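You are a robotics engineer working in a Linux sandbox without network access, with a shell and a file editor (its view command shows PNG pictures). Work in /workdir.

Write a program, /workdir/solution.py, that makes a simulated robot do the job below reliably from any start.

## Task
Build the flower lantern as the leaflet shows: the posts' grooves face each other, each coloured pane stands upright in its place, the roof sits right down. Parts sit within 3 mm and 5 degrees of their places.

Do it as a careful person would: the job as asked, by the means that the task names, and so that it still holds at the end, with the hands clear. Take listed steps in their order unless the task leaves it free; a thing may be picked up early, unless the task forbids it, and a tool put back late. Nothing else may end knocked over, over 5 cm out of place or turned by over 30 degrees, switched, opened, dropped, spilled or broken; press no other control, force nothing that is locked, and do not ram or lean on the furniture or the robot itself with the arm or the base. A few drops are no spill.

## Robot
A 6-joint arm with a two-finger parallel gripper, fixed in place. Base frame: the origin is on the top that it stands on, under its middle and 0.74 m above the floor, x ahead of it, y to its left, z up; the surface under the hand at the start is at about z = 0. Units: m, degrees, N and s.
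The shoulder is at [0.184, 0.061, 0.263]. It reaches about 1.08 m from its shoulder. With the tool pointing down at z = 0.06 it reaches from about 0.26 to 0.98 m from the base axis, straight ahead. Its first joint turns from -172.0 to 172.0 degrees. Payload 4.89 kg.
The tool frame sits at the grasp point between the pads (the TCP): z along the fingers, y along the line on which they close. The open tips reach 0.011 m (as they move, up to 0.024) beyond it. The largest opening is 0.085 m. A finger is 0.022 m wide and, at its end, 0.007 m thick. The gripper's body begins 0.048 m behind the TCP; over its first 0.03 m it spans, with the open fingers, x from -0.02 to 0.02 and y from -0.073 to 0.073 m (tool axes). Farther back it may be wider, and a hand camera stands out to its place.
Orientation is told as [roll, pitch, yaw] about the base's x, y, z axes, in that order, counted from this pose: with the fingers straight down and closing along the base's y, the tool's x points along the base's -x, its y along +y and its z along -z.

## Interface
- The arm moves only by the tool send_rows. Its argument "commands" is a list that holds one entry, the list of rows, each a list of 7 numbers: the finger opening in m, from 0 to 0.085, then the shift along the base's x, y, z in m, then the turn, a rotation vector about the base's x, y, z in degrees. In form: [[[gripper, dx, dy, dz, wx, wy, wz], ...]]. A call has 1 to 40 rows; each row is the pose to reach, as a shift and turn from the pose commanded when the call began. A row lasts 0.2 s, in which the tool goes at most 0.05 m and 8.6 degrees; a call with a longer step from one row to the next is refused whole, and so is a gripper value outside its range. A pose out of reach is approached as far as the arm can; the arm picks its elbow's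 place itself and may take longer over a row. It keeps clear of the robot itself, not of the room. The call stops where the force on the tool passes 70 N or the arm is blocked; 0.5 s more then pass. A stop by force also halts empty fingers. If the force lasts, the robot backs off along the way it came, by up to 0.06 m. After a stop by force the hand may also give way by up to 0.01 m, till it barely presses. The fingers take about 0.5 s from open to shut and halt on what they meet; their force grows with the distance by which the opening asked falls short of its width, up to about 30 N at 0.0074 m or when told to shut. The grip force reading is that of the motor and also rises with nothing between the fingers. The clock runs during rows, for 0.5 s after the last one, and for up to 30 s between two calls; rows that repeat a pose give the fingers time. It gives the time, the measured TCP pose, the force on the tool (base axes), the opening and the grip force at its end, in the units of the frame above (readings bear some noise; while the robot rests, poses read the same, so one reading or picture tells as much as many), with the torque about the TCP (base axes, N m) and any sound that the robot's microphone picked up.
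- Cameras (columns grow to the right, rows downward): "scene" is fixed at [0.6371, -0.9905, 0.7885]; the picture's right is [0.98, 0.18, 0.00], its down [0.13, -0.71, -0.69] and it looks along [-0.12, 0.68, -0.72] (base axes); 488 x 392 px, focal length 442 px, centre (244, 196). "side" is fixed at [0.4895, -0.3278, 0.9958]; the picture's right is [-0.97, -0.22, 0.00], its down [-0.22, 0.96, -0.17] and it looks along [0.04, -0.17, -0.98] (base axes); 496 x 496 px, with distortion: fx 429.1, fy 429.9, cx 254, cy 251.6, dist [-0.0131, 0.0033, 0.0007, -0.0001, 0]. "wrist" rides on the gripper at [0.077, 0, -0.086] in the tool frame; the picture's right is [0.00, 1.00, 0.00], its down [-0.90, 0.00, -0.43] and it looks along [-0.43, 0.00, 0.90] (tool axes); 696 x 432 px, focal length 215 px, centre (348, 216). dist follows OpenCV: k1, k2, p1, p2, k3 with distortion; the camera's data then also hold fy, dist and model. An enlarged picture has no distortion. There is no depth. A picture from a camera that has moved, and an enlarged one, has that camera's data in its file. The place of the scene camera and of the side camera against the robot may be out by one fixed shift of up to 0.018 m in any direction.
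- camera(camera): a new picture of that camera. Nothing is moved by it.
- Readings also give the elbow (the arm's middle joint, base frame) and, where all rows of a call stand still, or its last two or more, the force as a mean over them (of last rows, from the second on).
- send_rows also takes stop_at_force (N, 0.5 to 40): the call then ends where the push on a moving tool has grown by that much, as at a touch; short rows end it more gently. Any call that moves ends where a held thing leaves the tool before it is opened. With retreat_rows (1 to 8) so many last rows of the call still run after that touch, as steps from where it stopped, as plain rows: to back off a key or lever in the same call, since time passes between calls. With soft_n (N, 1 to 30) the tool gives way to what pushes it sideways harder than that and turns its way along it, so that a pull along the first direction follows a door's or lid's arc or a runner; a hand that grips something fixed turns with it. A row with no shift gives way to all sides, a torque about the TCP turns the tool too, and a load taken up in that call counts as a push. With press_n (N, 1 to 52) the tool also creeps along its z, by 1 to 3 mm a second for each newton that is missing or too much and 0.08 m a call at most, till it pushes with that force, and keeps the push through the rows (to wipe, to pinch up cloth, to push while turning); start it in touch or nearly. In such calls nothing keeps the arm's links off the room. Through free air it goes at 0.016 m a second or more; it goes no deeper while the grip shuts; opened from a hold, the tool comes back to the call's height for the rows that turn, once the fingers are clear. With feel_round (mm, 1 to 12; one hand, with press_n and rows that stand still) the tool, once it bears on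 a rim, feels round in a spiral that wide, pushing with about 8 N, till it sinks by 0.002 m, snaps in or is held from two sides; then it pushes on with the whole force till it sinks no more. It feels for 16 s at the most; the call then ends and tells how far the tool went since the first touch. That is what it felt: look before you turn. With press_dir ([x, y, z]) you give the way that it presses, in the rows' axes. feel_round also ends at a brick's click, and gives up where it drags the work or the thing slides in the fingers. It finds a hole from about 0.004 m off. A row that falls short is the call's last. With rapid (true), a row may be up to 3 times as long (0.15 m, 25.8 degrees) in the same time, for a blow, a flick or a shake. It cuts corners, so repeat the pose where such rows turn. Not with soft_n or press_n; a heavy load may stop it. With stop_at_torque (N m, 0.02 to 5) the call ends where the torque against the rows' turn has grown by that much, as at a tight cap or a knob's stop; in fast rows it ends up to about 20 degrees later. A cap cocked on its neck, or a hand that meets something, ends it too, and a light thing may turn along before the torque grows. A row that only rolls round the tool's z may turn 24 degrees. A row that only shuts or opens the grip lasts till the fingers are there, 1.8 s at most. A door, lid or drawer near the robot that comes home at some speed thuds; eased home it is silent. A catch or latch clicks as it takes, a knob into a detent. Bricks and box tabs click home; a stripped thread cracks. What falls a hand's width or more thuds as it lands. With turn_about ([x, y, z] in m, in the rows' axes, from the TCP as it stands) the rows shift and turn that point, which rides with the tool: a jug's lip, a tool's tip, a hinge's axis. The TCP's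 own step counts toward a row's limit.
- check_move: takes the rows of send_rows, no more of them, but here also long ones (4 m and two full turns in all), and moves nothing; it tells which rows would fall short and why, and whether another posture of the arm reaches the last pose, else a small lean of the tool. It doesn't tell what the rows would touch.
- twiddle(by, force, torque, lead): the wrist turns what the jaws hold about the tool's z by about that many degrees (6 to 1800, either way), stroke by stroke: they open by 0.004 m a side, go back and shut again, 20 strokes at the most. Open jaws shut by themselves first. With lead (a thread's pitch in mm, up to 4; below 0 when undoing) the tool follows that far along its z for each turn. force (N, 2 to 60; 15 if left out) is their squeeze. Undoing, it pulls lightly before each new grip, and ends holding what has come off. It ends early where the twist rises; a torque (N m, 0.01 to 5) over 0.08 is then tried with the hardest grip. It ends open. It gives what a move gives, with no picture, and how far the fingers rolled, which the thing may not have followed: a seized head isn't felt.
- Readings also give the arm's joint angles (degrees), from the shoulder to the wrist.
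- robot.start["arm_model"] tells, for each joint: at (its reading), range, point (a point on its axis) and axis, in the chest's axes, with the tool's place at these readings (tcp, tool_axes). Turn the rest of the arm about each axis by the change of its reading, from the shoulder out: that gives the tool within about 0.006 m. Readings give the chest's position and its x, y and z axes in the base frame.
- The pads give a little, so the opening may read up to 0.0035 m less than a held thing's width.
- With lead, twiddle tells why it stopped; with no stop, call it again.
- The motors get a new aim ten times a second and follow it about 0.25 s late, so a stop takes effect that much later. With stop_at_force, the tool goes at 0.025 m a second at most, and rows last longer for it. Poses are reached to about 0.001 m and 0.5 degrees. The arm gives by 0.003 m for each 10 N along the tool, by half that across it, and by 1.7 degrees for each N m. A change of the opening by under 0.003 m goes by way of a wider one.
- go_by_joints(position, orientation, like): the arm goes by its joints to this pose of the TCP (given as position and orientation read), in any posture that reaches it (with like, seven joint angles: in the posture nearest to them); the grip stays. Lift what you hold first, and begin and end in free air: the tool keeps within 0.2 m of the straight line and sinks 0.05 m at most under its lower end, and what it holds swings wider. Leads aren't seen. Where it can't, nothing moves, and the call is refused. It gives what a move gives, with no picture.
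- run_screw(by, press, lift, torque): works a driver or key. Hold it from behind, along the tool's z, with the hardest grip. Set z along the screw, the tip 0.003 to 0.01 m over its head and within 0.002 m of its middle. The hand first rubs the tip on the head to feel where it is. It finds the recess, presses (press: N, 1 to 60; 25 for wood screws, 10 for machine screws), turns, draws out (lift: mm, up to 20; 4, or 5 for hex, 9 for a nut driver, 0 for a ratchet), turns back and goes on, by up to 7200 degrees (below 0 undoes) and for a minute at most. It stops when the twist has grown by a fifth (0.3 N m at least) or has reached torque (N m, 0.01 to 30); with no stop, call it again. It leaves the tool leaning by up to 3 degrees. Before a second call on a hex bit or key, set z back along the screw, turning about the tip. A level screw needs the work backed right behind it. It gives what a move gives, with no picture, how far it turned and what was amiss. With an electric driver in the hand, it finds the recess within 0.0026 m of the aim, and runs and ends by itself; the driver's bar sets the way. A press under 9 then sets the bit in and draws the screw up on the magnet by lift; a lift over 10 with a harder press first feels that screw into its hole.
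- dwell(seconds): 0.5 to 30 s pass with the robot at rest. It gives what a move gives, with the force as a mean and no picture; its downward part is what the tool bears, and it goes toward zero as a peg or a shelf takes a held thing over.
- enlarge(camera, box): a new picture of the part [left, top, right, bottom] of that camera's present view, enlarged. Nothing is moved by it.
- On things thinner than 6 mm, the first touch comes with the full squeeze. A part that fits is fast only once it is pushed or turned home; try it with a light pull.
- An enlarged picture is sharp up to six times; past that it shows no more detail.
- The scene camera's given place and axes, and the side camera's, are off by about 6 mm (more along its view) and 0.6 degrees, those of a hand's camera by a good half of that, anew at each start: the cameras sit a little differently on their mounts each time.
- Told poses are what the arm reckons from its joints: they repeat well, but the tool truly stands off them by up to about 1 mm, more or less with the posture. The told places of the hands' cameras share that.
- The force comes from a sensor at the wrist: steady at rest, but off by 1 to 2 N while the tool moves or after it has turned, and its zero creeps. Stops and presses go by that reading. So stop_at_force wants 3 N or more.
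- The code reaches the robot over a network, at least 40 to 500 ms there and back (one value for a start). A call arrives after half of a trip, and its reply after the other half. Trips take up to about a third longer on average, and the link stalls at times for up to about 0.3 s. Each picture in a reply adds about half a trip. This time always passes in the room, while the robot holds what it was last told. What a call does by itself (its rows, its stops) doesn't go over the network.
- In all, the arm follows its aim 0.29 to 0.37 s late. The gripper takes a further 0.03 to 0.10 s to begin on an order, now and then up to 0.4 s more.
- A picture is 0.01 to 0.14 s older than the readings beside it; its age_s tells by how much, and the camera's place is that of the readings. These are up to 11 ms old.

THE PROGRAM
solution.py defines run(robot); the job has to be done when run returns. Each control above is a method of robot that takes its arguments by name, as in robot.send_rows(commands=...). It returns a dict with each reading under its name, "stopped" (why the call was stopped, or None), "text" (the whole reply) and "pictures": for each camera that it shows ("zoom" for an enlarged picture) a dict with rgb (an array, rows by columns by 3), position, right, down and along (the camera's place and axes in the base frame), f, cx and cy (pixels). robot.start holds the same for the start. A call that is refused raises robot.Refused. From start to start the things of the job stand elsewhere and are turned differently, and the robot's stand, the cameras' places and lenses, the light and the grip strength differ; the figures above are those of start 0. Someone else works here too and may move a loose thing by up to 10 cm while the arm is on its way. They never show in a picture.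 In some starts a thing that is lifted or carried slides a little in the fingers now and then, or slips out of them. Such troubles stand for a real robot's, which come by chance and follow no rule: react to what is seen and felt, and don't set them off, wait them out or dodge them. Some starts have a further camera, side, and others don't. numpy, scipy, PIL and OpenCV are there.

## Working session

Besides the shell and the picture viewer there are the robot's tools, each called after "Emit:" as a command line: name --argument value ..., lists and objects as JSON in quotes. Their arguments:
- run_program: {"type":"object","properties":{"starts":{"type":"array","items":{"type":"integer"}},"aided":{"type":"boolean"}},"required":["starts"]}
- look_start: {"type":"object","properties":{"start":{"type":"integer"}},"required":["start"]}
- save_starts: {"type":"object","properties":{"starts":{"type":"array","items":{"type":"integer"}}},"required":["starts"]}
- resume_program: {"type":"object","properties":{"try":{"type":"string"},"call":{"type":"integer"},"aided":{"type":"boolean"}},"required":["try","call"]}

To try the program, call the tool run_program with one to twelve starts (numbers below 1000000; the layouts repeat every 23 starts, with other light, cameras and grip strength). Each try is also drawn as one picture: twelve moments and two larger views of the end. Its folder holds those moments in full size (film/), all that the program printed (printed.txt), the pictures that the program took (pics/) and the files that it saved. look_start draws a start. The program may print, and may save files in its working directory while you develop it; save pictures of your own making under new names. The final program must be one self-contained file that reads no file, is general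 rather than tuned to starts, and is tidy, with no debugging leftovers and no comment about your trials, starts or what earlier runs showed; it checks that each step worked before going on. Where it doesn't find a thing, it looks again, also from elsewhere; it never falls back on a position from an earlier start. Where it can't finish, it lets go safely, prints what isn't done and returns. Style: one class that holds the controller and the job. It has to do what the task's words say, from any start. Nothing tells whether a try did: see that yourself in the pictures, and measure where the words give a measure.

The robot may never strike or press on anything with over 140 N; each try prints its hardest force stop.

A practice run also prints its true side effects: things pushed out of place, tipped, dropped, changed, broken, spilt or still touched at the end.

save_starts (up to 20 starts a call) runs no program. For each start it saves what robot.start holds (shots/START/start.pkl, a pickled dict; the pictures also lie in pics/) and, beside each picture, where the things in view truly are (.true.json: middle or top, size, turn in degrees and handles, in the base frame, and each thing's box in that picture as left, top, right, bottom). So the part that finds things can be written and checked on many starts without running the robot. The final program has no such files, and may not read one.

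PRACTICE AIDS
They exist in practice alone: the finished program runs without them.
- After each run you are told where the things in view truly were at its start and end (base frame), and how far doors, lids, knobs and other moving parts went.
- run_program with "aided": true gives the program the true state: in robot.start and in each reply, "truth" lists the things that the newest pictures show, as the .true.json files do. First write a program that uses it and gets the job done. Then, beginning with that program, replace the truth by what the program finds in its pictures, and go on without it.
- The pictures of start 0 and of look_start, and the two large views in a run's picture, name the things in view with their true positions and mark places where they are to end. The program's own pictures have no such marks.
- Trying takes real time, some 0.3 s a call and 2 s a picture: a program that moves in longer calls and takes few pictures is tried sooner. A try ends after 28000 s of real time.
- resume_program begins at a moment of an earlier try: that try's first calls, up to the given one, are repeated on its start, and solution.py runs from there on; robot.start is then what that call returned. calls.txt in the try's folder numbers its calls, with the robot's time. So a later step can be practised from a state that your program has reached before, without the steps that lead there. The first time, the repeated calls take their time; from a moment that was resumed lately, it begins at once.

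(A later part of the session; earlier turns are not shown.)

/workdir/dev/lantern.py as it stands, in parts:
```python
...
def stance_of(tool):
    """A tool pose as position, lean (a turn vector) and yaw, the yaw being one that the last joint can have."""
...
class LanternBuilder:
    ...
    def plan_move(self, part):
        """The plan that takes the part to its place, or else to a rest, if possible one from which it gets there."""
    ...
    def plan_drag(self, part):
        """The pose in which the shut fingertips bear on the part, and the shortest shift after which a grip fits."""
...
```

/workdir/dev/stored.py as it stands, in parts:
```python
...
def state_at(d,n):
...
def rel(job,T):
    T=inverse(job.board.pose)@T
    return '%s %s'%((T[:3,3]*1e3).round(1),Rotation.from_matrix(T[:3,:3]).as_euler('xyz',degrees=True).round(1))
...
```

```bash
cd /workdir; ls; wc -l src/*; cat build.py; ls runs | tail -30
```

```text
build.py
dev
mont.py
p
pics
runs
shots
solution.py
src
start0
  133 src/10_geom.py
   87 src/20_shapes.py
  142 src/30_vision.py
  165 src/40_search.py
  156 src/50_arm.py
  615 src/60_job.py
 1298 total
import glob,sys
src=''.join(open(f).read() for f in sorted(glob.glob('/workdir/src/*.py'))).rstrip()+'\n'
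open('/workdir/dev/lantern.py','w').write(src)
if len(sys.argv)>1:
    extra=''.join('\n\n'+open(f'/workdir/dev/{a}.py').read() for a in sys.argv[1:] if a!='final')
    open('/workdir/solution.py','w').write(src+extra)
022_start333
022_start334
022_start335
022_start336
022_start337
022_start338
022_start339
022_start340
022_start341
023_start330
024_start330
024_start342
024_start343
024_start344
024_start345
024_start346
024_start347
024_start348
024_start349
024_start350
024_start351
024_start352
025_start342
025_start343
025_start344
025_start348
026_start343
026_start345
026_start347
026_start352
```

```bash
cd /workdir; cat src/60_job.py
```

```text
# ---------------------------------------------------------------- the job

SLIDING = doubt(1.5, 1.5, 0.1, 0, 0, 0.7)
RETREAT = ((0, 0), (0.02, 0), (0.04, 0), (0.04, 0.035), (0.04, 0.08))  # the open hand's way: off the part, and up
SEARCH_PATTERN = MM * np.array([0 * X, 1.2 * X, -1.2 * X, 1.2 * Y, -1.2 * Y, 2.2 * X, -2.2 * X])


class LanternBuilder:
    """A step that goes wrong raises RuntimeError and is tried again; LookupError ends the job."""

    def __init__(self, robot):
        self.robot = robot
        self.held = self.grip = self.grip_index = self.mount = self.base = None
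        self.things, self.parts = [], []
        self.room = [self.add(name, np.eye(4), colour, shape) for name, colour, shape in (
            ("board", "mat", BOARD), ("stand, rack and rail", "wood", FITTINGS), ("leaflet", "cream", LEAFLET),
            ("table", None, TABLE), ("wall", None, WALL))]
        self.board, self.fittings, self.leaflet, self.table = self.room[:4]
        self.opening = WIDEST
        self.read(robot.start)
        self.aim = self.tool

    # ------------------------------------------------------------ moving

    def read(self, reply):
        axes = Rotation.from_euler("xyz", reply["orientation"], degrees=True).as_matrix()
        self.tool, self.width = pose_of(reply["position"], axes) @ DOWN, reply["gripper_width"]
        if self.held:
            self.held.pose = self.tool @ inverse(self.grip)

    def send(self, poses, **options):
        """Moves through the poses; tells whether the last was reached."""
        for first in range(0, len(poses), 30):
            batch = poses[first:first + 30]
            rows = np.c_[np.full(len(batch), self.opening), batch[:, :3, 3] - self.aim[:3, 3],
                         turn_between(self.aim, batch)]
            width = self.width
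            reply = self.robot.send_rows(commands=[rows.tolist()], **options)
            self.read(reply)
            halted = reply["stopped"] or "out of reach" in reply["text"]
            self.aim = self.tool if halted else batch[-1]
            if self.held and ("left the tool" in reply["text"] or self.width < 0.4 * width):
                self.held.lost, self.held = True, None
                raise RuntimeError("it slipped out of the fingers")
            if halted:
                return False
        return True

    def set_fingers(self, opening):
        self.opening = float(np.clip(opening, 0, WIDEST))
        self.send(np.array([self.aim] * 3))

    def feel(self, goal, force=8.0, step=0.004):
        """Moves slowly to the goal; tells whether it got there without meeting anything."""
        return self.send(route(self.aim, goal, step, 2), stop_at_force=force)

    def obstacles(self, *ignored):
        return boxes_of(without(self.present(), self.held, *ignored))

    def room_at(self, tools):
        """The least distance from the hand, the arm and what is held to anything else."""
        obstacles, hand = self.obstacles(), hand_shape(self.width, max(self.opening - self.width, 0) / 2)
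        room = np.minimum(shape_gaps(tools, hand, obstacles).min(1), arm_gaps(tools, obstacles))
        for sag in (0, 0.02) if self.held else ():
            load = shift(z=-sag) @ tools @ inverse(self.grip)
            room = np.minimum(room, shape_gaps(load, self.held.shape, obstacles).min(1))
        return room

    def travel(self, goal):
        """Goes straight up, across at the least height that clears everything, and straight down."""
        lowest = (max if any(thing.lost for thing in self.things) else min)(self.aim[2, 3], goal[2, 3])
        for height in lowest + np.arange(0, 0.4, 0.01):
            start, end = (within_reach(shift(z=max(height - pose[2, 3], 0)) @ pose) for pose in (self.aim, goal))
            if self.room_at(np.r_[[start], route(start, end, 0.015)]).min() > 0.02:
                corners = [self.aim, start, end, goal]
                legs = [route(a, b) for a, b in zip(corners, corners[1:]) if not np.allclose(a, b, atol=1e-4)]
                if not self.send(np.concatenate(legs + [[goal]])):
                    raise RuntimeError("the arm was stopped on its way")
                return
        raise RuntimeError("there is no clear way")

    def glide(self, *position):
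        """Moves straight to the position without turning the hand."""
        self.send(route(self.aim, within_reach(pose_of(position, self.aim[:3, :3]))))

    def rise(self, height):
        self.glide(*self.aim[:2, 3], max(height, self.aim[2, 3]))

    # ------------------------------------------------------------ seeing

    def lantern(self):
        """The base and the fitted parts, which go wherever it goes."""
        fitted = [part for part in self.parts if part.fitted]
        for part in fitted:
            part.pose, part.lost = self.base.pose @ part.place, self.base.lost
        return [self.base, *fitted]

    def present(self):
        """The things whose places are known."""
        self.lantern()
        return [thing for thing in self.things if not thing.lost]

    def whole(self, thing):
        return self.lantern() if thing is self.base else [thing]

    def hand_view(self, picture):
        return view_of(picture, self.mount, [Record(pose=self.tool, shape=hand_shape(self.width))])

    def snap(self, points, margin=0.015):
        """A picture from the hand's camera, enlarged to just show the points."""
        local = carried(inverse(self.tool @ HAND_CAMERA @ self.mount.pose), points)
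        wide = self.robot.start["pictures"]["wrist"]
        size = np.array(np.shape(wide["rgb"])[1::-1])
        pixels = np.concatenate([(local[:, :2] + side) / np.maximum(local[:, 2:], 0.03) for side in (margin, -margin)])
        pixels = np.clip(pixels * wide["f"] + [wide["cx"], wide["cy"]], 0, size)
        half = size / 2 * max((np.ptp(pixels, axis=0) / size).max(), 1 / 6)
        middle = np.clip((pixels.min(0) + pixels.max(0)) / 2, half, size - half)
        box = np.rint(np.r_[middle - half, middle + half]).astype(int).tolist()
        return self.hand_view(self.robot.enlarge(camera="wrist", box=box)["pictures"]["zoom"])

    def face(self, middle, lean=(0, 0), distance=0.26, yaw=None):
        """Brings the camera to look at a point, from as many degrees toward the board's x and y as the arm can."""
        wanted = np.cross(Z, self.board.pose[:3, :2] @ lean)
        heading = arm_at(pose_of(middle) @ DOWN).heading
        yaw = stance_of(self.aim)[6] if yaw is None else yaw + stance_of(self.board.pose @ DOWN)[6]
        share, out, swing, back = np.array(list(itertools.product(
            (1, 0.6, 0.3), (0, 8, 16, 24, 32), (0, -30, 30, -60, 60, -90, 90), (0, 0.04, 0.08, 0.14)))).T
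        yaws = np.clip((yaw + swing - heading + 180) % 360 - 180, -135, 135) + heading
        leans = np.outer(share, wanted) + np.outer(out, outward(middle))
        tools = tool_at(np.c_[np.tile(middle, (len(out), 1)), leans, yaws])
        sight = unit(Z + (0.2 if self.held else -0.12) * X)  # past the fingers and what they hold
        tools = tools @ pose_of(-HAND_CAMERA[:3, 3] - np.outer(distance + back, sight))
        cost = 4 * (1 - share) + out / 10 + np.abs(swing) / 50 + back / 0.05
        cost[~arm_at(tools).able | (self.room_at(tools) < 0.03) | (tools[:, 2, 3] < 0.17)] = np.inf
        if np.isinf(cost.min()):
            raise RuntimeError("there is no place to look from")
        self.travel(tools[cost.argmin()])

    def look(self, points, *where):
        """Faces the points and takes their picture."""
        self.face((points.min(0) + points.max(0)) / 2, *where)
        view = self.snap(points)
        if self.held:
            view.screens.append(Record(pose=self.held.pose, shape=self.held.shape))
        return view

    def survey(self, middle, reach, distance, leans):
        """Pictures of a patch of the table from several sides."""
        corners = middle * [1, 1, 0] + block((-1.4, 1.4), (-1, 1), (0,)) * reach @ self.board.pose[:3, :3].T
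        if not self.held:
            self.opening = WIDEST
        return [self.look(corners, lean, distance, 90) for lean in leans]

    def measure(self, thing, views, spread):
        """Fits a resting thing to the views; gives how well its edges and colour then match."""
        group = self.whole(thing)
        others = group[1:] + without(self.present(), self.held, *group)
        support = fit(views, group, [freedom(group, spread)], [thing, *others])
        thing.pose = levelled(thing.pose)
        return support * min(colour_share(views, thing, others) / 0.55, 1)

    def best_pose(self, thing, poses, views, spread):
        """Fits the thing from each of the poses, keeps the best and gives its score."""
        results = []
        for thing.pose in poses:
            results.append((self.measure(thing, views, spread), thing.pose))
        score, thing.pose = max(results, key=lambda result: result[0])
        return score

    def recognise(self, thing, views):
        """Fits a thing that is about where it is thought to be, and tells which way round it is."""
        tilt = 0.2 if thing is self.base else 3
        self.measure(thing, views, doubt(4, 4, tilt, tilt, tilt, 12 if thing.kind == "post" else 3))
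        ways = thing.pose[None]
        if thing is not self.base:
            middle = pose_of(thing.shape.middles[0])
            ways = thing.pose @ middle @ tilts(0, 180) @ inverse(middle)
            if abs(thing.pose[2, 2]) > 0.9:
                ways = ways[ways[:, 2, 2] > 0]
            elif thing.kind == "pane":
                ways = ways[[int(leaf_height(views, thing, without(self.present(), thing)) > 0)]]
        if thing.kind == "post":
            ways = np.concatenate(ways[:, None] @ turns_of(4))
        thing.sure = self.best_pose(thing, ways, views, doubt(0.5, 0.5, 1, 0.3, 0.3, 3)) > 0.4
        thing.lost = not thing.sure
        if thing.kind == "candle":
            thing.pose = most_like(thing.pose @ turns_of(360), self.board.pose)
        if thing.kind == "pane":
            sunk = -shape_gaps(thing.pose[None], thing.shape, boxes_of([self.board, self.table])).min()
            thing.pose = shift(z=sunk * (abs(sunk) < 0.0018)) @ thing.pose
        return thing.sure

    def inspect(self, thing):
        points = corners_of(*self.whole(thing))
        return self.recognise(thing, [self.look(points, lean) for lean in ((-22, -10), (22, -10), (0, 20))])

    def guesses(self, thing, views, middle, seed=0):
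        """Poses at which the views seem to show the thing, best first."""
        others, found = without(self.present(), thing), []
        twins = [other for other in others if other.kind == thing.kind]
        solids = boxes_of([self.board, self.table, self.leaflet, *twins])
        maps, random = [clues(view, thing, others) for view in views], np.random.default_rng(seed)
        poses = likely_poses(views, maps, thing, others, solids, middle, random)
        for haunt in thing.haunts:
            poses += [haunt, *leaning_poses(views, maps, thing.shape, haunt, random)]
        for thing.pose in poses:
            score = self.measure(thing, views, doubt(2, 2, 2, 3, 3, 6))
            if score > 0.25 and shape_gaps(thing.pose[None], thing.shape, solids).min() > -0.009:
                found.append((score, thing.pose))
        return distinct([pose for _, pose in sorted(found, key=lambda guess: -guess[0])], thing.shape)

    def find(self, thing):
        """Makes sure of a thing's pose: looks where it should be, round there, then over the board and beside it."""
        if not thing.lost and (thing.sure or self.inspect(thing)):
            return
        for seed, middle in enumerate(np.vstack([thing.pose[:3, 3], carried(self.board.pose, SEARCH_AREAS)])):
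            views = self.survey(middle, 0.17, 0.42, ((-18, -12), (18, -12), (18, 12), (-18, 12)))
            for pose in self.guesses(thing, views, middle, seed)[:2]:
                thing.pose, thing.lost = pose, False
                if self.inspect(thing):
                    return
        raise LookupError(f"the {thing.name} is nowhere to be seen")

    def find_base(self, like):
        """Of the base's four equal sides, that one counts as its back which is most like the given pose's."""
        self.find(self.base)
        self.base.pose = most_like(self.base.pose @ self.base.same, like)

    # ------------------------------------------------------------ taking stock

    def add(self, name, pose, colour, shape=None, kind=None):
        """Enters a thing in the model of the room; its haunts are poses to try first should it get lost."""
        thing = Record(name=name, pose=pose, colour=colour, kind=kind, lost=False, sure=False, fitted=False,
                       haunts=[], tries=0, **KINDS.get(kind, dict(shape=shape)))
        self.things.append(thing)
        return thing

    def add_panes(self, views):
        """Puts each colour in that slot of the rack where it shows."""
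        slots = self.board.pose @ RACK_SLOTS
        shares = {colour: [colour_share(views, Record(pose=slot, shape=PANE, colour=colour), self.things)
                           for slot in slots] for colour in PANE_PLACES}
        order = max(itertools.permutations(PANE_PLACES), key=lambda row: sum(shares[c][k] for k, c in enumerate(row)))
        return [self.add(f"{colour} pane", slots[order.index(colour)], colour, kind="pane") for colour in PANE_PLACES]

    def locate_board(self):
        """Finds the board, if need be from where the scene camera looks, and confirms it from above."""
        pictures = self.robot.start["pictures"]
        for height in (0.4, 0.45, 0.5):
            score, pose = find_board([view_of(picture, mount_for(picture)) for picture in pictures.values()])
            for thing in self.room:
                thing.pose = pose
            self.leaflet.pose = pose @ LEAFLET_PLACE
            self.rise(height)
            if score > 0.8:
                self.glide(*(pose @ shift(-0.15, -0.06))[:2, 3], self.aim[2, 3])
                self.face((pose @ shift(0, -0.06))[:3, 3], (0, -5), height + 0.12, 90)
            else:
                eye, sight = (np.array(pictures["scene"][key]) for key in ("position", "along"))
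                self.glide(*(eye - sight * eye[2] / sight[2])[:2], self.aim[2, 3])
            pictures = {name: self.robot.camera(camera=name)["pictures"][name] for name in ("scene", "wrist")}
            self.mount = mount_for(pictures["wrist"])
            views = [self.hand_view(pictures["wrist"])]
            freedoms = [freedom(self.room, doubt(12, 12, 0.1, 0.1, 0.1, 2)),
                        freedom([self.mount], doubt(1, 1, 4, 0.4, 0.4, 0.1))]
            if fit(views, [self.board, self.fittings], freedoms, self.room, 200) > 0.42:
                return views
        raise LookupError("the work board is nowhere to be seen")

    def calibrate(self, views, *parts):
        """Fits the camera's seat on the hand together with the board and the given parts."""
        freedoms = [freedom([self.mount], doubt(3, 3, 3, 0.4, 0.4, 0.4))]
< truncated lines 274-348 >
...t[chosen[k]] + second[k] + extra
                if cost < (best.cost if best else np.inf):
                    best = Record(goal=goal, anchor=goal.anchor, place=goal.place @ same, entry=goal.entry, cost=cost,
                                  index=index, grip=part.grips.poses[index], width=part.grips.widths[index],
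                                  rooms=(room[index], room_there[k]), tipped=min(norm(pose[2, :3] - target[2, :3]), 1))
        return best

    def seats_for(self, part):
        """The part's place; a pane that is held by its edges is let go higher up and slides home."""
        return [Record(anchor=self.base, place=shift(z=up) @ part.place, entry=part.entry - up, cost=100 * up)
                for up in ((0, 0.03, 0.045, 0.06, 0.075, 0.09) if part.kind == "pane" else (0,))]

    def rests_for(self, part):
        """Free places to set a part down for a better grip: upright, or else lying side on to the robot."""
        places = [(slot, 0.02) for slot in RACK_SLOTS if part.kind == "pane"]
        for spot, rest, yaw in itertools.product(FREE_SPOTS, part.rests, turns_of(8)):
            if part.kind != "pane" or rest[2, 2] < 0.5:
                places.append((pose_of(spot) @ yaw @ shift(z=-carried(rest, part.shape.points)[:, 2].min()) @ rest, 0))
        goals = []
        for place, entry in places:
            pose = self.board.pose @ place
            cost = 4 * norm((pose - part.pose)[:2, 3])
            if place[2, 2] < 0.5:
                cost += 12 + 4 * abs(pose[:3, 2] @ unit(pose[:3, 3]))
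            if shape_gaps(shift(z=entry + 0.01)[None] @ pose, part.shape, self.obstacles(part)).min() > 0.008:
                goals.append(Record(anchor=self.board, place=place, entry=entry, cost=cost))
        return sorted(goals, key=lambda goal: goal.cost)

    def plan_move(self, part):
        """The plan that takes the part to its place, or else to a rest, if possible one from which it gets there."""
        seats, rests, detours = self.seats_for(part), self.rests_for(part), []
        if not self.held and (plan := self.plan(part, part.pose, seats)):
            return plan
        while len(detours) < 16 and (plan := self.plan(part, part.pose, rests, keep_grip=bool(self.held))):
            if self.plan(part, self.board.pose @ plan.place, seats):
                return plan
            detours.append(plan)
            rests = without(rests, plan.goal)
        return detours[part.tries % len(detours)] if detours else None

    def plan_drag(self, part):
        """The pose in which the shut fingertips bear on the part, and the shortest shift after which a grip fits."""
        halves, hand, ground = part.shape.halves[0], hand_shape(0), (self.board, self.table)
        spots = np.unique(block(*[(-0.75, 0, 0.75)] * 3) * (halves - halves.min()), axis=0) @ part.pose[:3, :3].T
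        leans = np.r_[block((-15, 0, 15), (-15, 0, 15), (0,)), np.outer((30, 40, 50, 60), outward(part.pose[:3, 3]))]
        stances = np.array([[*spot, *lean, yaw] for spot in spots for lean in leans for yaw in range(0, 360, 15)])
        top = carried(part.pose, part.shape.middles)[0] + halves.min() * Z
        tools = pose_of(top) @ tool_at(stances) @ shift(z=-finger_reach(0))
        arm, others, goals = arm_at(tools), self.obstacles(part), self.seats_for(part) + self.rests_for(part)
        able = (arm.able & (np.abs(arm.twist) < 155) & (arm_gaps(tools, others) > 0.01)
                & (shape_gaps(tools, hand, boxes_of(ground))[:, 4:].min(1) > 0))
        stances, tools, twist = stances[able], tools[able], arm.twist[able]
        snug = min(shape_gaps(part.pose[None], part.shape, others).min(), 0) - 0.004
        ways = (self.board.pose @ turns_of(24))[:, :3, 0]
        for length, way in itertools.product((0.03, 0.06, 0.09, 0.12, 0.16, 0.2) if able.any() else (), ways):
            path = pose_of(np.linspace(0, length, 6)[:, None] * way)
            blocked = shape_gaps(path @ part.pose, part.shape, others).min() < snug
            if blocked or not all(self.plan(part, step @ part.pose, goals) for step in path[-2:]):
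                continue
            room = np.min([shape_gaps(step @ tools, hand, self.obstacles(part, *ground)) for step in path], axis=(0, 2))
            cost = (norm(stances[:, 3:6], axis=1) / 30 + (twist / 160) ** 4 - 100 * np.minimum(room, 0.01)
                    + 40 * norm(np.cross(stances[:, :3], way), axis=1) - 20 * stances[:, :3] @ way)
            cost[(room < 0.003) | ~arm_at(path[-1] @ tools).able | (arm_gaps(path[-1] @ tools, others) < 0.01)] = np.inf
            if np.isfinite(cost.min()):
                return tools[cost.argmin()], path[-1]
        raise LookupError(f"there is no way to move the {part.name}")

    # ------------------------------------------------------------ handling parts

    def drag(self, part):
        """Draws a part that no grip fits out into the open."""
        tool, move = self.plan_drag(part)
        self.opening, part.sure = 0.0, False
        self.travel(within_reach(shift(z=0.06) @ tool))
        if self.feel(shift(z=0.006) @ tool, 5):
            self.feel(shift(z=-0.006) @ tool, 3, 0.0015)
        self.send(route(self.aim, move @ self.aim, 0.006), stop_at_force=14,
                  press_n=3 + part.tries, press_dir=[0, 0, -1])
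        part.pose = pose_of((self.tool - tool)[:3, 3]) @ part.pose
        self.feel(within_reach(shift(z=0.04) @ self.aim), 20)

    def still_there(self, part, views):
        """Checks on the way down to a part that nobody has moved it, and refines its pose."""
        views.append(self.snap(corners_of(part)))
        pose = part.pose
        score = self.measure(part, views[-1:], doubt(1.5, 1.5, 1.5, 1, 1, 1))
        part.pose = pose
        if score < 0.35:
            raise RuntimeError("it is no longer where it was")
        self.measure(part, views, doubt(1, 1, 0.5, 0.1, 0.1, 0.7))

    def pick(self, part, plan):
        """Takes the part with the planned grip and lifts it a little."""
        def tool(out):
            return pose_of(out * way_out(part.pose @ plan.grip)) @ part.pose @ plan.grip

        self.opening = min(plan.width + 0.006 + 1.6 * plan.rooms[0], WIDEST)
        views, part.sure, part.haunts = [], False, [part.pose, plan.anchor.pose @ plan.place]
        self.travel(within_reach(shift(z=0.06) @ tool(0.045)))
        self.still_there(part, views)
        if not self.feel(within_reach(tool(0.04)), step=0.005):
            raise RuntimeError("the hand met something")
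        self.still_there(part, views)
        if self.feel(tool(0.006)):
            self.feel(pose_of((tool(0) - self.tool)[:3, 3]) @ self.aim, 5, 0.002)
        if norm((tool(0) - self.tool)[:3, 3]) > 0.003:
            raise RuntimeError("the hand met something")
        self.set_fingers(0)
        if not -0.004 < self.width - plan.width < 0.003 or self.width < 0.001:
            raise RuntimeError("the fingers missed it")
        self.held, self.grip, self.grip_index = part, plan.grip, plan.index
        if not self.feel(within_reach(shift(z=0.025) @ self.aim), 15):
            self.held = None
            raise RuntimeError("it is caught on something")

    def check_hold(self, plan):
        """Measures in the same pictures how far the held part has slid in the fingers, and where the base is.

        Tells whether the part's goal is still where it was thought to be."""
        part, lantern = self.held, self.lantern()
        points = corners_of(part)
        foot = points[points[:, 2] < points[:, 2].min() + 0.003]
        nearest = foot[norm(foot - (self.tool @ HAND_CAMERA)[:3, 3], axis=1).argmin()]
        views, support = [self.snap(np.r_[points, foot - 0.02 * Z], 0.01), self.snap(nearest[None], 0.025)], 1
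        if plan.anchor is self.base:
            views.append(self.snap(corners_of(*lantern), 0.02))
            support = fit(views, lantern, [freedom(lantern, SLIDING)], self.present())
        closing = unit(self.tool[:3, 1] * [1, 1, 0])
        pivot = pose_of(self.tool[:3, 3], np.c_[np.cross(closing, Z), closing, Z])
        spread = doubt(0.6 + 3 * plan.tipped, 0.5, 1.5, 0.2, 0.2 + 2 * plan.tipped, 1.5 if part.kind == "roof" else 0.4)
        shape, trials = HELD_PANE if plan.width < 0.005 else part.shape, []
        starts = [(shift(z=-slide) @ self.tool @ inverse(plan.grip), 1, -slide) for slide in np.arange(0, 0.034, 0.003)]
        if self.grip is not plan.grip:
            starts.append((part.pose, 0.35, 0.06))  # the last measurement stands unless another fits clearly better
        for pose, leeway, favour in starts:
            trial = Record(pose=pose, shape=shape)
            play = freedom([trial], leeway * spread, pivot)
            score = fit(views, [trial], [play], [trial, *without(self.present(), part)], 12)
            trials.append((score + favour, trial.pose))
        _, part.pose = max(trials, key=lambda result: result[0])
        self.grip = inverse(part.pose) @ self.tool
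        return support > 0.42

    def put(self, part, plan):
        """Lowers the held part into its place, searching a little to the sides if it stands on the rim."""
        down = -plan.place[2, :3]
        foot = down[None] * (part.shape.points @ down).max()

        def above(height):
            return within_reach(shift(z=plan.entry + height) @ plan.anchor.pose @ plan.place @ self.grip)

        def miss(aside=(0, 0, 0)):
            return (carried(plan.anchor.pose @ plan.place, foot + aside) - carried(part.pose, foot))[0]

        def lower(height, aside=(0, 0, 0), force=5, step=0.004):
            return miss()[2] + height > 0 or self.feel(pose_of(miss(aside) + height * Z) @ self.aim, force, step)

        self.travel(above(0.04))
        if not self.check_hold(plan):
            self.base.sure = False
            self.find_base(self.base.pose)
            self.travel(above(0.04))
            self.check_hold(plan)
        for aside in SEARCH_PATTERN:
            self.feel(pose_of(miss(aside) - miss()) @ above(0.02))
            lower(plan.entry + 0.011, aside)
            self.check_hold(plan)
            for height, step in zip((plan.entry + 0.003, plan.entry - 0.006, 0.003, -0.004), 2 * (0.004, 0.0015)):
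                if not lower(height, aside * (height > 0.003), 5, step):
                    break
            if abs(miss()[2]) > 0.002:
                self.check_hold(plan)
            if 0.002 < -miss()[2] < plan.entry - 0.007:
                lower(-0.003, force=12, step=0.003)
            if -miss()[2] < np.clip(plan.entry / 2, 0.002, 0.015):
                return self.let_go(plan.width + 0.006 + 1.2 * plan.rooms[1])
            self.feel(above(0.03), 25)
        raise RuntimeError("it does not go into its place")

    def let_go(self, opening):
        self.held = None
        self.set_fingers(opening)
        self.feel(within_reach(pose_of(0.04 * way_out(self.aim)) @ self.aim), 15)

    def seat_of(self, part):
        return most_like(self.base.pose @ part.place @ part.same, part.pose)

    def in_place(self, part):
        seat = self.seat_of(part)
        twist = turn_between(seat, part.pose)[:2 if part.kind == "candle" else 3]
        return norm((part.pose - seat)[:3, 3]) < 0.0026 and norm(twist) < 4

    def sits_right(self, part, views):
        """Whether the views show the part that was just let go in its place."""
        seat = self.seat_of(part)
        spread = doubt(0.2, 1.5, 2, 2, 0.5, 2) if part.kind == "pane" else doubt(1.5, 1.5, 2, 2, 2, 2)
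        score = self.best_pose(part, [seat, shift(z=(part.pose - seat)[2, 3]) @ seat], views, spread)
        return score > 0.3 and self.in_place(part)

    def has_stayed(self, part, views):
        """Whether a part that was fitted earlier is still there; one that is all but hidden counts as there."""
        things, trial = self.present(), Record(pose=part.pose, shape=part.shape)
        if sum(len(outline(view, part, things)[0]) for view in views) < 50:
            return True
        play = freedom([trial], doubt(0.8, 0.8, 1, 1, 1, 1))
        return fit(views, [trial], [play], [trial, *without(things, part)]) > 0.35

    def check_lantern(self, newest):
        """Looks whether the newest part is in its place, and if so the others too; in doubt, again from other sides."""
        earlier = [part for part in self.parts if part.fitted and newest.kind != "roof"]
        for leans in (((-12, -12), (12, 5)), ((15, -20), (-15, 15), (0, 0))):
            views = [self.look(corners_of(self.base, newest, *earlier), lean) for lean in leans]
            fit(views, self.lantern(), [freedom(self.lantern(), SLIDING)], self.present())
            newest.fitted = newest.fitted or self.sits_right(newest, views)
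            if newest.fitted:
                for part in earlier:
                    part.fitted = self.has_stayed(part, views)
                earlier = [part for part in earlier if not part.fitted]
                if not earlier:
                    return

    def work_on(self, part):
        """One go at a part: it is put in its place, or else set down where it is easier to take."""
        if not self.held:
            self.find(part)
            part.fitted = self.in_place(part)
            if part.fitted:
                return
        plan = self.plan_move(part)
        if not plan:
            return self.withdraw() if self.held else self.drag(part)
        if not self.held:
            self.pick(part, plan)
        self.put(part, plan)
        if plan.anchor is self.base:
            self.check_lantern(part)

    def withdraw(self):
        """Sets down anything that is still held, and lifts the hand clear."""
        with contextlib.suppress(RuntimeError):
            if self.held:
                self.feel(shift(z=-corners_of(self.held)[:, 2].min()) @ self.aim, 4)
                self.let_go(self.width + 0.015)
        self.rise(0.4)

    def build(self):
        """Does the job, always working on the first part that is not yet in its place."""
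        try:
            self.take_stock()
            while part := next((part for part in self.parts if not part.fitted), None):
                part.tries += 1
                if part.tries > 12:
                    raise LookupError(f"the {part.name} could not be fitted")
                try:
                    self.work_on(part)
                except (RuntimeError, self.robot.Refused) as trouble:
                    print(f"{part.name}: {trouble}")
                    if not self.held:
                        self.let_go(max(self.opening, self.width + 0.008))
            print("The lantern is built.")
        except (LookupError, RuntimeError, ValueError, self.robot.Refused) as trouble:
            left = ", ".join(part.name for part in self.parts if not part.fitted) or "all parts"
            print(f"Not done, because {trouble}. Still to be fitted: {left}.")
        self.withdraw()


def run(robot):
    LanternBuilder(robot).build()
```

```bash
cd /workdir; sed -n 268,356p src/60_job.py
```

```text
                return views
        raise LookupError("the work board is nowhere to be seen")

    def calibrate(self, views, *parts):
        """Fits the camera's seat on the hand together with the board and the given parts."""
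        freedoms = [freedom([self.mount], doubt(3, 3, 3, 0.4, 0.4, 0.4))]
        for group in self.room, *([part] for part in parts):
            freedoms.append(freedom(group, doubt(3, 3, 0.5, 0.05, 0.05, 0.5)))
        fit(views, [self.board, self.fittings, *parts], freedoms, self.present())

    def take_stock(self):
        """Finds the board and every part, calibrates the hand's camera, and lists the parts in the leaflet's order."""
        views = self.locate_board()
        middle = (self.board.pose @ shift(0, -0.06, 0))[:3, 3]
        overview = self.survey(middle, 0.23, 0.5, ((-16, -12), (16, -12), (0, 12)))
        self.calibrate(views + overview)
        posts = [self.add("post", self.board.pose @ socket, "wood", kind="post") for socket in STAND_SOCKETS]
        panes = self.add_panes(overview)
        for kind, colour in (("base", "wood"), ("roof", "wood"), ("candle", "cream")):
            part = self.add(kind, pose_of(middle), colour, kind=kind)
            guesses = self.guesses(part, overview, middle)
            part.pose, part.lost = (guesses + [pose_of(middle)])[0], not guesses
        self.base, roof, candle = self.things[-3:]
        if self.base.lost:
            self.find(self.base)
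        groups = [(panes, ((-20, 0), 0.3, 0), ((-20, -25), 0.3, 45)),
                  ([self.base], ((0, -20), 0.24, 90), ((20, 10), 0.24, 0), ((-20, 10), 0.24, -90)),
                  (posts, ((15, 15), 0.26, -45), ((-15, -15), 0.26, 0))]
        close = [[self.look(corners_of(*parts), *where) for where in places] for parts, *places in groups]
        self.calibrate(overview + sum(close, []), self.base)
        for (parts, *_), pictures in zip(groups, close):
            for part in parts:
                self.recognise(part, pictures)
        self.find_base(self.board.pose)
        for part in self.things:
            if part.lost:
                self.find(part)
        posts = min(itertools.permutations(posts), key=lambda row: sum(
            norm(turn_between(post.pose, self.base.pose @ place)) for post, place in zip(row, POST_PLACES)))
        self.parts = [candle, *posts, *panes, roof]
        for part, place in zip(self.parts, [CANDLE_PLACE, *POST_PLACES, *PANE_PLACES.values(), ROOF_PLACE]):
            part.place = place

    # ------------------------------------------------------------ choosing grips

    def effort(self, part, pose, chosen):
        """How awkward the chosen grips are with the part at this pose, and the room that the fingers have."""
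        tools, widths = pose @ part.grips.poses[chosen], part.grips.widths[chosen]
        arm, lean = arm_at(tools), np.degrees(np.arccos(np.clip(-tools[:, 2, 2], -1, 1)))
        cost = (lean / 35) ** 2 + lean / 50 + (arm.twist / 150) ** 2 + 30 * np.maximum(arm.span - 0.79, 0)
        able = arm.able & (lean < 93) & (np.abs(arm.twist) < 160) & (np.abs(tools[:, 2, 1]) < 0.96)
        room = np.where(able, 0.01, -1.0)
        ground = [self.board, self.table]
        others, itself = self.obstacles(part, *ground), boxes_of([Record(pose=pose, shape=part.shape)])
        for width, (out, up) in itertools.product(set(widths), RETREAT):
            live = np.nonzero((room > 0) & (widths == width))[0]
            if len(live):
                hand = hand_shape(width, 0.003)
                moved = pose_of(out * way_out(tools[live]) + up * Z) @ tools[live]
                spare = np.where(np.arange(len(hand.halves)) < 4, 0, 0.002)
                fits = ((shape_gaps(moved, hand, boxes_of(ground)) > 2 * spare - 0.001).all(1)
                        & (arm_gaps(moved, self.obstacles(part)) > 0.01)
                        & (shape_gaps(moved, hand, itself)[:, 4:] > 0.001).all(1))
                clear = (shape_gaps(moved, hand, others) - spare).min(1)
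                room[live] = np.where(fits, np.minimum(room[live], clear), -1)
        return np.where(room > 0, cost + 3 * (1 - room / 0.01) ** 2, np.inf), room

    def plan(self, part, pose, goals, keep_grip=False):
        """The easiest grip that takes the part from the pose to one of the goals, or None."""
        first, room = self.effort(part, pose, np.arange(len(part.grips.costs)))
        first, best = first + part.grips.costs, None
        if keep_grip:
            first = np.where(np.arange(len(first)) == self.grip_index, 0, np.inf)
        for goal, same in itertools.product(goals, part.same):
            target = goal.anchor.pose @ goal.place @ same
            extra = goal.cost + norm(turn_between(pose, target)) / 300
            chosen = np.nonzero(first + extra < (best.cost if best else np.inf))[0]
            if len(chosen):
                second, room_there = self.effort(part, target, chosen)
                k = np.argmin(first[chosen] + second)
                index, cost = chosen[k], first[chosen[k]] + second[k] + extra
                if cost < (best.cost if best else np.inf):
                    best = Record(goal=goal, anchor=goal.anchor, place=goal.place @ same, entry=goal.entry, cost=cost,
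                                  index=index, grip=part.grips.poses[index], width=part.grips.widths[index],
                                  rooms=(room[index], room_there[k]), tipped=min(norm(pose[2, :3] - target[2, :3]), 1))
        return best

    def seats_for(self, part):
        """The part's place; a pane that is held by its edges is let go higher up and slides home."""
```

```bash
cd /workdir; cat dev/stored.py; echo ------; cat dev/harness.py; echo ------; cat dev/mkresume.py; echo -----; cat dev/dB.py; echo ----; cat dev/drops.py; cat p
```

```text
"""state_at(run, n): the job of a recorded run (its own solution.py) stopped after call n, rebuilt with the current source"""
import io,contextlib,glob,pickle,os
import replay as RP
from lantern import *
import lantern as L
def state_at(d,n):
    d=sorted(glob.glob('/workdir/runs/*'+d))[-1];cache='/tmp/st_%s_%d.pkl'%(os.path.basename(d),n)
    if not os.path.exists(cache):
        G={};exec(open(d+'/solution.py').read(),G)
        job=G['LanternBuilder'](RP.Fake(d,n))
        for f in G['SETUP']: f(job)
        try:
            with contextlib.redirect_stdout(io.StringIO()): job.build()
        except RP.End as e: pass
        T=[dict(name=t.name,pose=t.pose,colour=t.colour,kind=t.kind,lost=t.lost,fitted=t.fitted,haunts=t.haunts,place=getattr(t,'place',None),order=[i for i,p in enumerate(job.parts) if p is t]) for t in job.things]
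        pickle.dump((T,job.mount.pose,job.mount.gain,job.tool,job.aim,job.width),open(cache,'wb'))
    T,mp,mg,tool,aim,width=pickle.load(open(cache,'rb'))
    job=LanternBuilder(RP.Fake(d));job.robot.n=n
    S={'board':BOARD,'stand, rack and rail':FITTINGS,'table':TABLE,'wall':WALL,'leaflet':LEAFLET};P={}
    for t in T:
        x=job.add(t['name'],t['pose'],t['colour'],None,t['kind']) if t['kind'] else [r for r in job.room if r.name==t['name']][0];x.pose=t['pose'];x.lost,x.fitted,x.haunts,x.place=t['lost'],t['fitted'],t['haunts'],t['place']
        if t['order']: P[t['order'][0]]=x
        if t['name'] in('board','base'): setattr(job,t['name'],x)
    job.parts=[P[k] for k in sorted(P)];job.mount=Record(pose=mp,gain=mg);job.tool,job.aim,job.width=tool,aim,width
    return job
def views_at(job,ns):
    out=[];c=job.robot.c
    for n in ns:
        k=n
        while 'position' not in c[k][2]: k-=1
        job.read(c[k][2]);out.append(job.hand_view(list(c[n][2]['pictures'].values())[0]))
    return out
def rel(job,T):
    T=inverse(job.board.pose)@T
    return '%s %s'%((T[:3,3]*1e3).round(1),Rotation.from_matrix(T[:3,:3]).as_euler('xyz',degrees=True).round(1))
np.set_printoptions(precision=2,suppress=True,linewidth=200)
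------
# ---- practice harness (never part of the final program)
import sys, os, pickle, traceback, time, functools
np.set_printoptions(precision=2,suppress=True,linewidth=200)
def pstr(T): return '%s %s'%((T[:3,3]*1e3).round(1),Rotation.from_matrix(T[:3,:3]).as_euler('xyz',degrees=True).round(1))
class Spy:
    def __init__(s,r): s.r=r; s.start=r.start; s.Refused=r.Refused; s.n=0; s.f=open('calls.pkl','wb'); s.dump('start',{},r.start)
    def dump(s,name,kw,rep):
        rep=dict(rep); rep['pictures']={k:dict(v,rgb=cv2.imencode('.png',np.asarray(v['rgb']))[1]) for k,v in rep.get('pictures',{}).items()}
        pickle.dump((name,kw,rep),s.f); s.f.flush()
    def __getattr__(s,name):
        def call(**kw):
            rep=getattr(s.r,name)(**kw); s.n+=1; s.dump(name,kw,rep)
            if rep.get('stopped') or 'out of reach' in rep['text'] or 'heard' in rep['text']:
                print('   #%d'%s.n,str(rep.get('stopped'))[:60],[l[:80] for l in rep['text'].split('\n') if 'reach' in l or 'heard' in l],rep.get('position'),rep.get('time'))
            return rep
        return call
def traced():
    B=LanternBuilder
    def rel(s,T): return pstr(inverse(s.board.pose)@T)
    def wrap(name,say):
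        f=getattr(B,name,None)
        if f is None: return
        @functools.wraps(f)
        def g(s,*a,**k):
            t=time.process_time(); r=f(s,*a,**k)
            try: text=say(s,r,*a)
            except Exception as e: text='(log error %r)'%e
            if text: print('#%d %s'%(s.robot.n,name),text,'(%.0fs)'%(time.process_time()-t) if time.process_time()-t>3 else '',flush=True)
            return r
        setattr(B,name,g)
    wrap('locate_board',lambda s,r:pstr(s.board.pose))
    wrap('calibrate',lambda s,r,*a:'mount '+pstr(s.mount.pose)+' board '+pstr(s.board.pose)+' %.2f'%LAST[0])
    wrap('guesses',lambda s,r,t,*a:t.name+' %d '%len(r)+' | '.join(rel(s,p) for p in r[:2]))
    wrap('recognise',lambda s,r,t,*a:'%s %s %s %s'%(t.name,r,rel(s,t.pose),np.array(SC[-9 if t.kind=='post' and abs(t.pose[2,2])<.9 else -5 if t.kind=='post' else -1:])))
    wrap('still_there',lambda s,r,t,*a:'%s %s %s'%(t.name,rel(s,t.pose),np.array(SC[-2:])))
    wrap('plan_move',lambda s,r,t,*a:'%s cost %.1f w %.3f rooms %s pick %s to %s %s lean %.0f'%(t.name,r.cost,r.width,np.array(r.rooms)*1e3,stance_of(t.pose@r.grip)[[3,4,6]].round(),r.anchor.name,pstr(r.place),norm(stance_of(r.anchor.pose@r.place@r.grip)[3:6])) if r else None)
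    wrap('pick',lambda s,r,t,p:'%s w %.4f grip %s'%(t.name,s.width,pstr(inverse(s.grip@DOWN))))
    wrap('check_hold',lambda s,r,p,*a:'%.2f %.2f grip %s off %s'%(ALL[-13],max(ALL[-12:]),pstr(inverse(s.grip@DOWN)),pstr(inverse(p.anchor.pose@p.place)@s.held.pose)))
    wrap('put',lambda s,r,t,p,*a:'%s off %s'%(t.name,pstr(inverse(p.anchor.pose@p.place)@t.pose)))
    wrap('has_stayed',lambda s,r,t,*a:None if LAST[0]>.45 else '%s %s %.2f'%(t.name,r,LAST[0]))
    wrap('sits_right',lambda s,r,t,p:'%s %s %s off %s base %s'%(t.name,r,np.array(SC[-2:]),pstr(inverse(s.base.pose@t.place)@t.pose),rel(s,s.base.pose)))
    wrap('stem_height',lambda s,r,*a:r)
    wrap('drag',lambda s,r,t,*a:'%s %s'%(t.name,rel(s,t.pose)))
    wrap('plan_drag',lambda s,r,t,*a:'%s %s'%(rel(s,r[0]@DOWN),r[1][:3,3]@s.board.pose[:3,:3]*1e3))
    LAST=[None];SC=[];ALL=[]
    f0=fit
    def fit2(*a,**k): LAST[0]=f0(*a,**k); ALL.append(LAST[0]); return LAST[0]
    globals()['fit']=fit2
    m0=B.measure
    def m2(*a,**k): SC.append(m0(*a,**k)); return SC[-1]
    B.measure=m2
SETUP=[]
def run(robot):
    out=sys.stdout; sys.stdout=open('log.txt','w'); traced()
    try:
        job=LanternBuilder(Spy(robot))
        for f in SETUP: f(job)
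        job.build()
    except Exception: traceback.print_exc(file=sys.stdout)
    print('cpu %.0f'%time.process_time())
    sys.stdout.close(); sys.stdout=out
    print(''.join(l for l in open('log.txt') if l[0] not in '# ')[-160:])
------
"""mkresume.py RUN CALL [only names] -> dev/resume.py: state for resume_program"""
import sys,base64
from stored import *
d,n=sys.argv[1],int(sys.argv[2]);state_at(d,n)
blob=base64.b64encode(open('/tmp/st_%s_%d.pkl'%(d,n),'rb').read())
open('/workdir/dev/resume.py','w').write('''
import base64
def resumer(job):
    def stock():
        T,mp,mg,tool,aim,width=pickle.loads(base64.b64decode(%r));P={}
        job.robot.start['pictures']=job.robot.camera(camera='wrist')['pictures']
        for t in T:
            x=job.add(t['name'],t['pose'],t['colour'],None,t['kind']) if t['kind'] else [r for r in job.room if r.name==t['name']][0]
            x.pose,x.lost,x.fitted,x.haunts,x.place=t['pose'],t['lost'],t['fitted'],t['haunts'],t['place']
            if t['order']: P[t['order'][0]]=x
            if t['name']=='base': job.base=x
        job.parts=[P[k] for k in sorted(P)];job.mount=Record(pose=mp,gain=mg)
        todo=[p for p in job.parts if not p.fitted];job.parts=without(job.parts,*todo[%d:])
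    job.take_stock=stock
SETUP.append(resumer)
'''%(blob,int(sys.argv[3]) if len(sys.argv)>3 else 1))
-----
DROP=dict(pane=1);SEED=0
----
# ---- practice only: drops parts on purpose at a random moment of the carry
def dropper(job):
    rng=np.random.default_rng(int(abs(sum(job.robot.start['position']))*1e4)+SEED)
    send0,put0,work0=job.send,job.put,job.work_on
    st=Record(armed=False)
    def put(part,plan):
        st.armed=part.kind in DROP and not getattr(part,'dropped',False) and rng.random()<DROP[part.kind]
        part.dropped=True
        return put0(part,plan)
    def send(poses,**o):
        if st.armed and job.held:
            st.armed=False;k=rng.integers(1,min(len(poses),30)+1);part=job.held
            P=np.concatenate([poses,[poses[-1]]*3])[:k+2]
            rows=np.c_[np.r_[np.zeros(k),[job.width+.012]*2],P[:,:3,3]-job.aim[:3,3],turn_between(job.aim,P)]
            job.read(job.robot.send_rows(commands=[rows.tolist()]));job.aim=P[-1]
            print('#%d DROP'%job.robot.n,part.name,k,len(poses),pstr(inverse(job.board.pose)@part.pose))
            part.lost,job.held=True,None
            raise RuntimeError('dropped')
        return send0(poses,**o)
    def work(part):
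        try:
            if part.tries>7: raise LookupError('too many tries')
            work0(part)
        except LookupError as e:
            print('SKIP',part.name,e);job.withdraw();job.parts=without(job.parts,part)
            if part.kind=='post': job.parts=[p for p in job.parts if p.kind not in('pane',)]
    job.send,job.put,job.work_on=send,put,work
SETUP.append(dropper)
#!/bin/bash
OMP_NUM_THREADS=1 OPENBLAS_NUM_THREADS=1 PYTHONPATH=/workdir/dev:$PYTHONPATH exec python "$@"
```

```bash
cd /workdir; python build.py; cat > /tmp/t1.py <<'E'
from stored import *
import time
for d,n in (('026_start345',356),('026_start347',190),('026_start347',408),('026_start352',298)):
    job=state_at(d,n)
    part=next(p for p in job.parts if not p.fitted)
    print(d,n,part.name,part.lost,rel(job,part.pose),part.pose[:3,3])
    t=time.process_time(); p=job.plan_move(part); print(' plan_move %.1fs'%(time.process_time()-t), p and (p.anchor.name,rel(job,p.anchor.pose@p.place),p.cost,p.width))
    if not p:
        t=time.process_time()
        try:
            tool,mv=job.plan_drag(part); print(' drag',stance_of(tool),mv[:3,3])
        except LookupError as e: print(e)
        print(' %.1fs'%(time.process_time()-t))
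E
time ./p /tmp/t1.py
```

```text
026_start345 356 pink pane False [396.6 -90.8   1.6] [90.   0.1 91.8] [ 0.82 -0.74  0.  ]
 plan_move 0.0s None
there is no way to move the pink pane
 0.9s
026_start347 190 green pane False [50.3 74.6 10.6] [89.9  0.   2.3] [ 0.58 -0.48  0.01]
 plan_move 0.4s ('board', '[  60.  -230.     1.5] [90.  0.  0.]', np.float64(18.321707218869108), np.float64(0.078))
026_start347 408 yellow pane False [ 383.9 -136.3    1.6] [-90.   -0.1 -68.1] [ 0.67 -0.86  0.  ]
 plan_move 0.0s None
there is no way to move the yellow pane
 0.8s
026_start352 298 yellow pane False [ 449.  -240.3    1.6] [-90.   0.  -9.] [ 0.64 -0.98  0.  ]
 plan_move 0.0s None
there is no way to move the yellow pane
 0.1s
real	2m12.679s
user	2m9.045s
sys	0m3.801s
```

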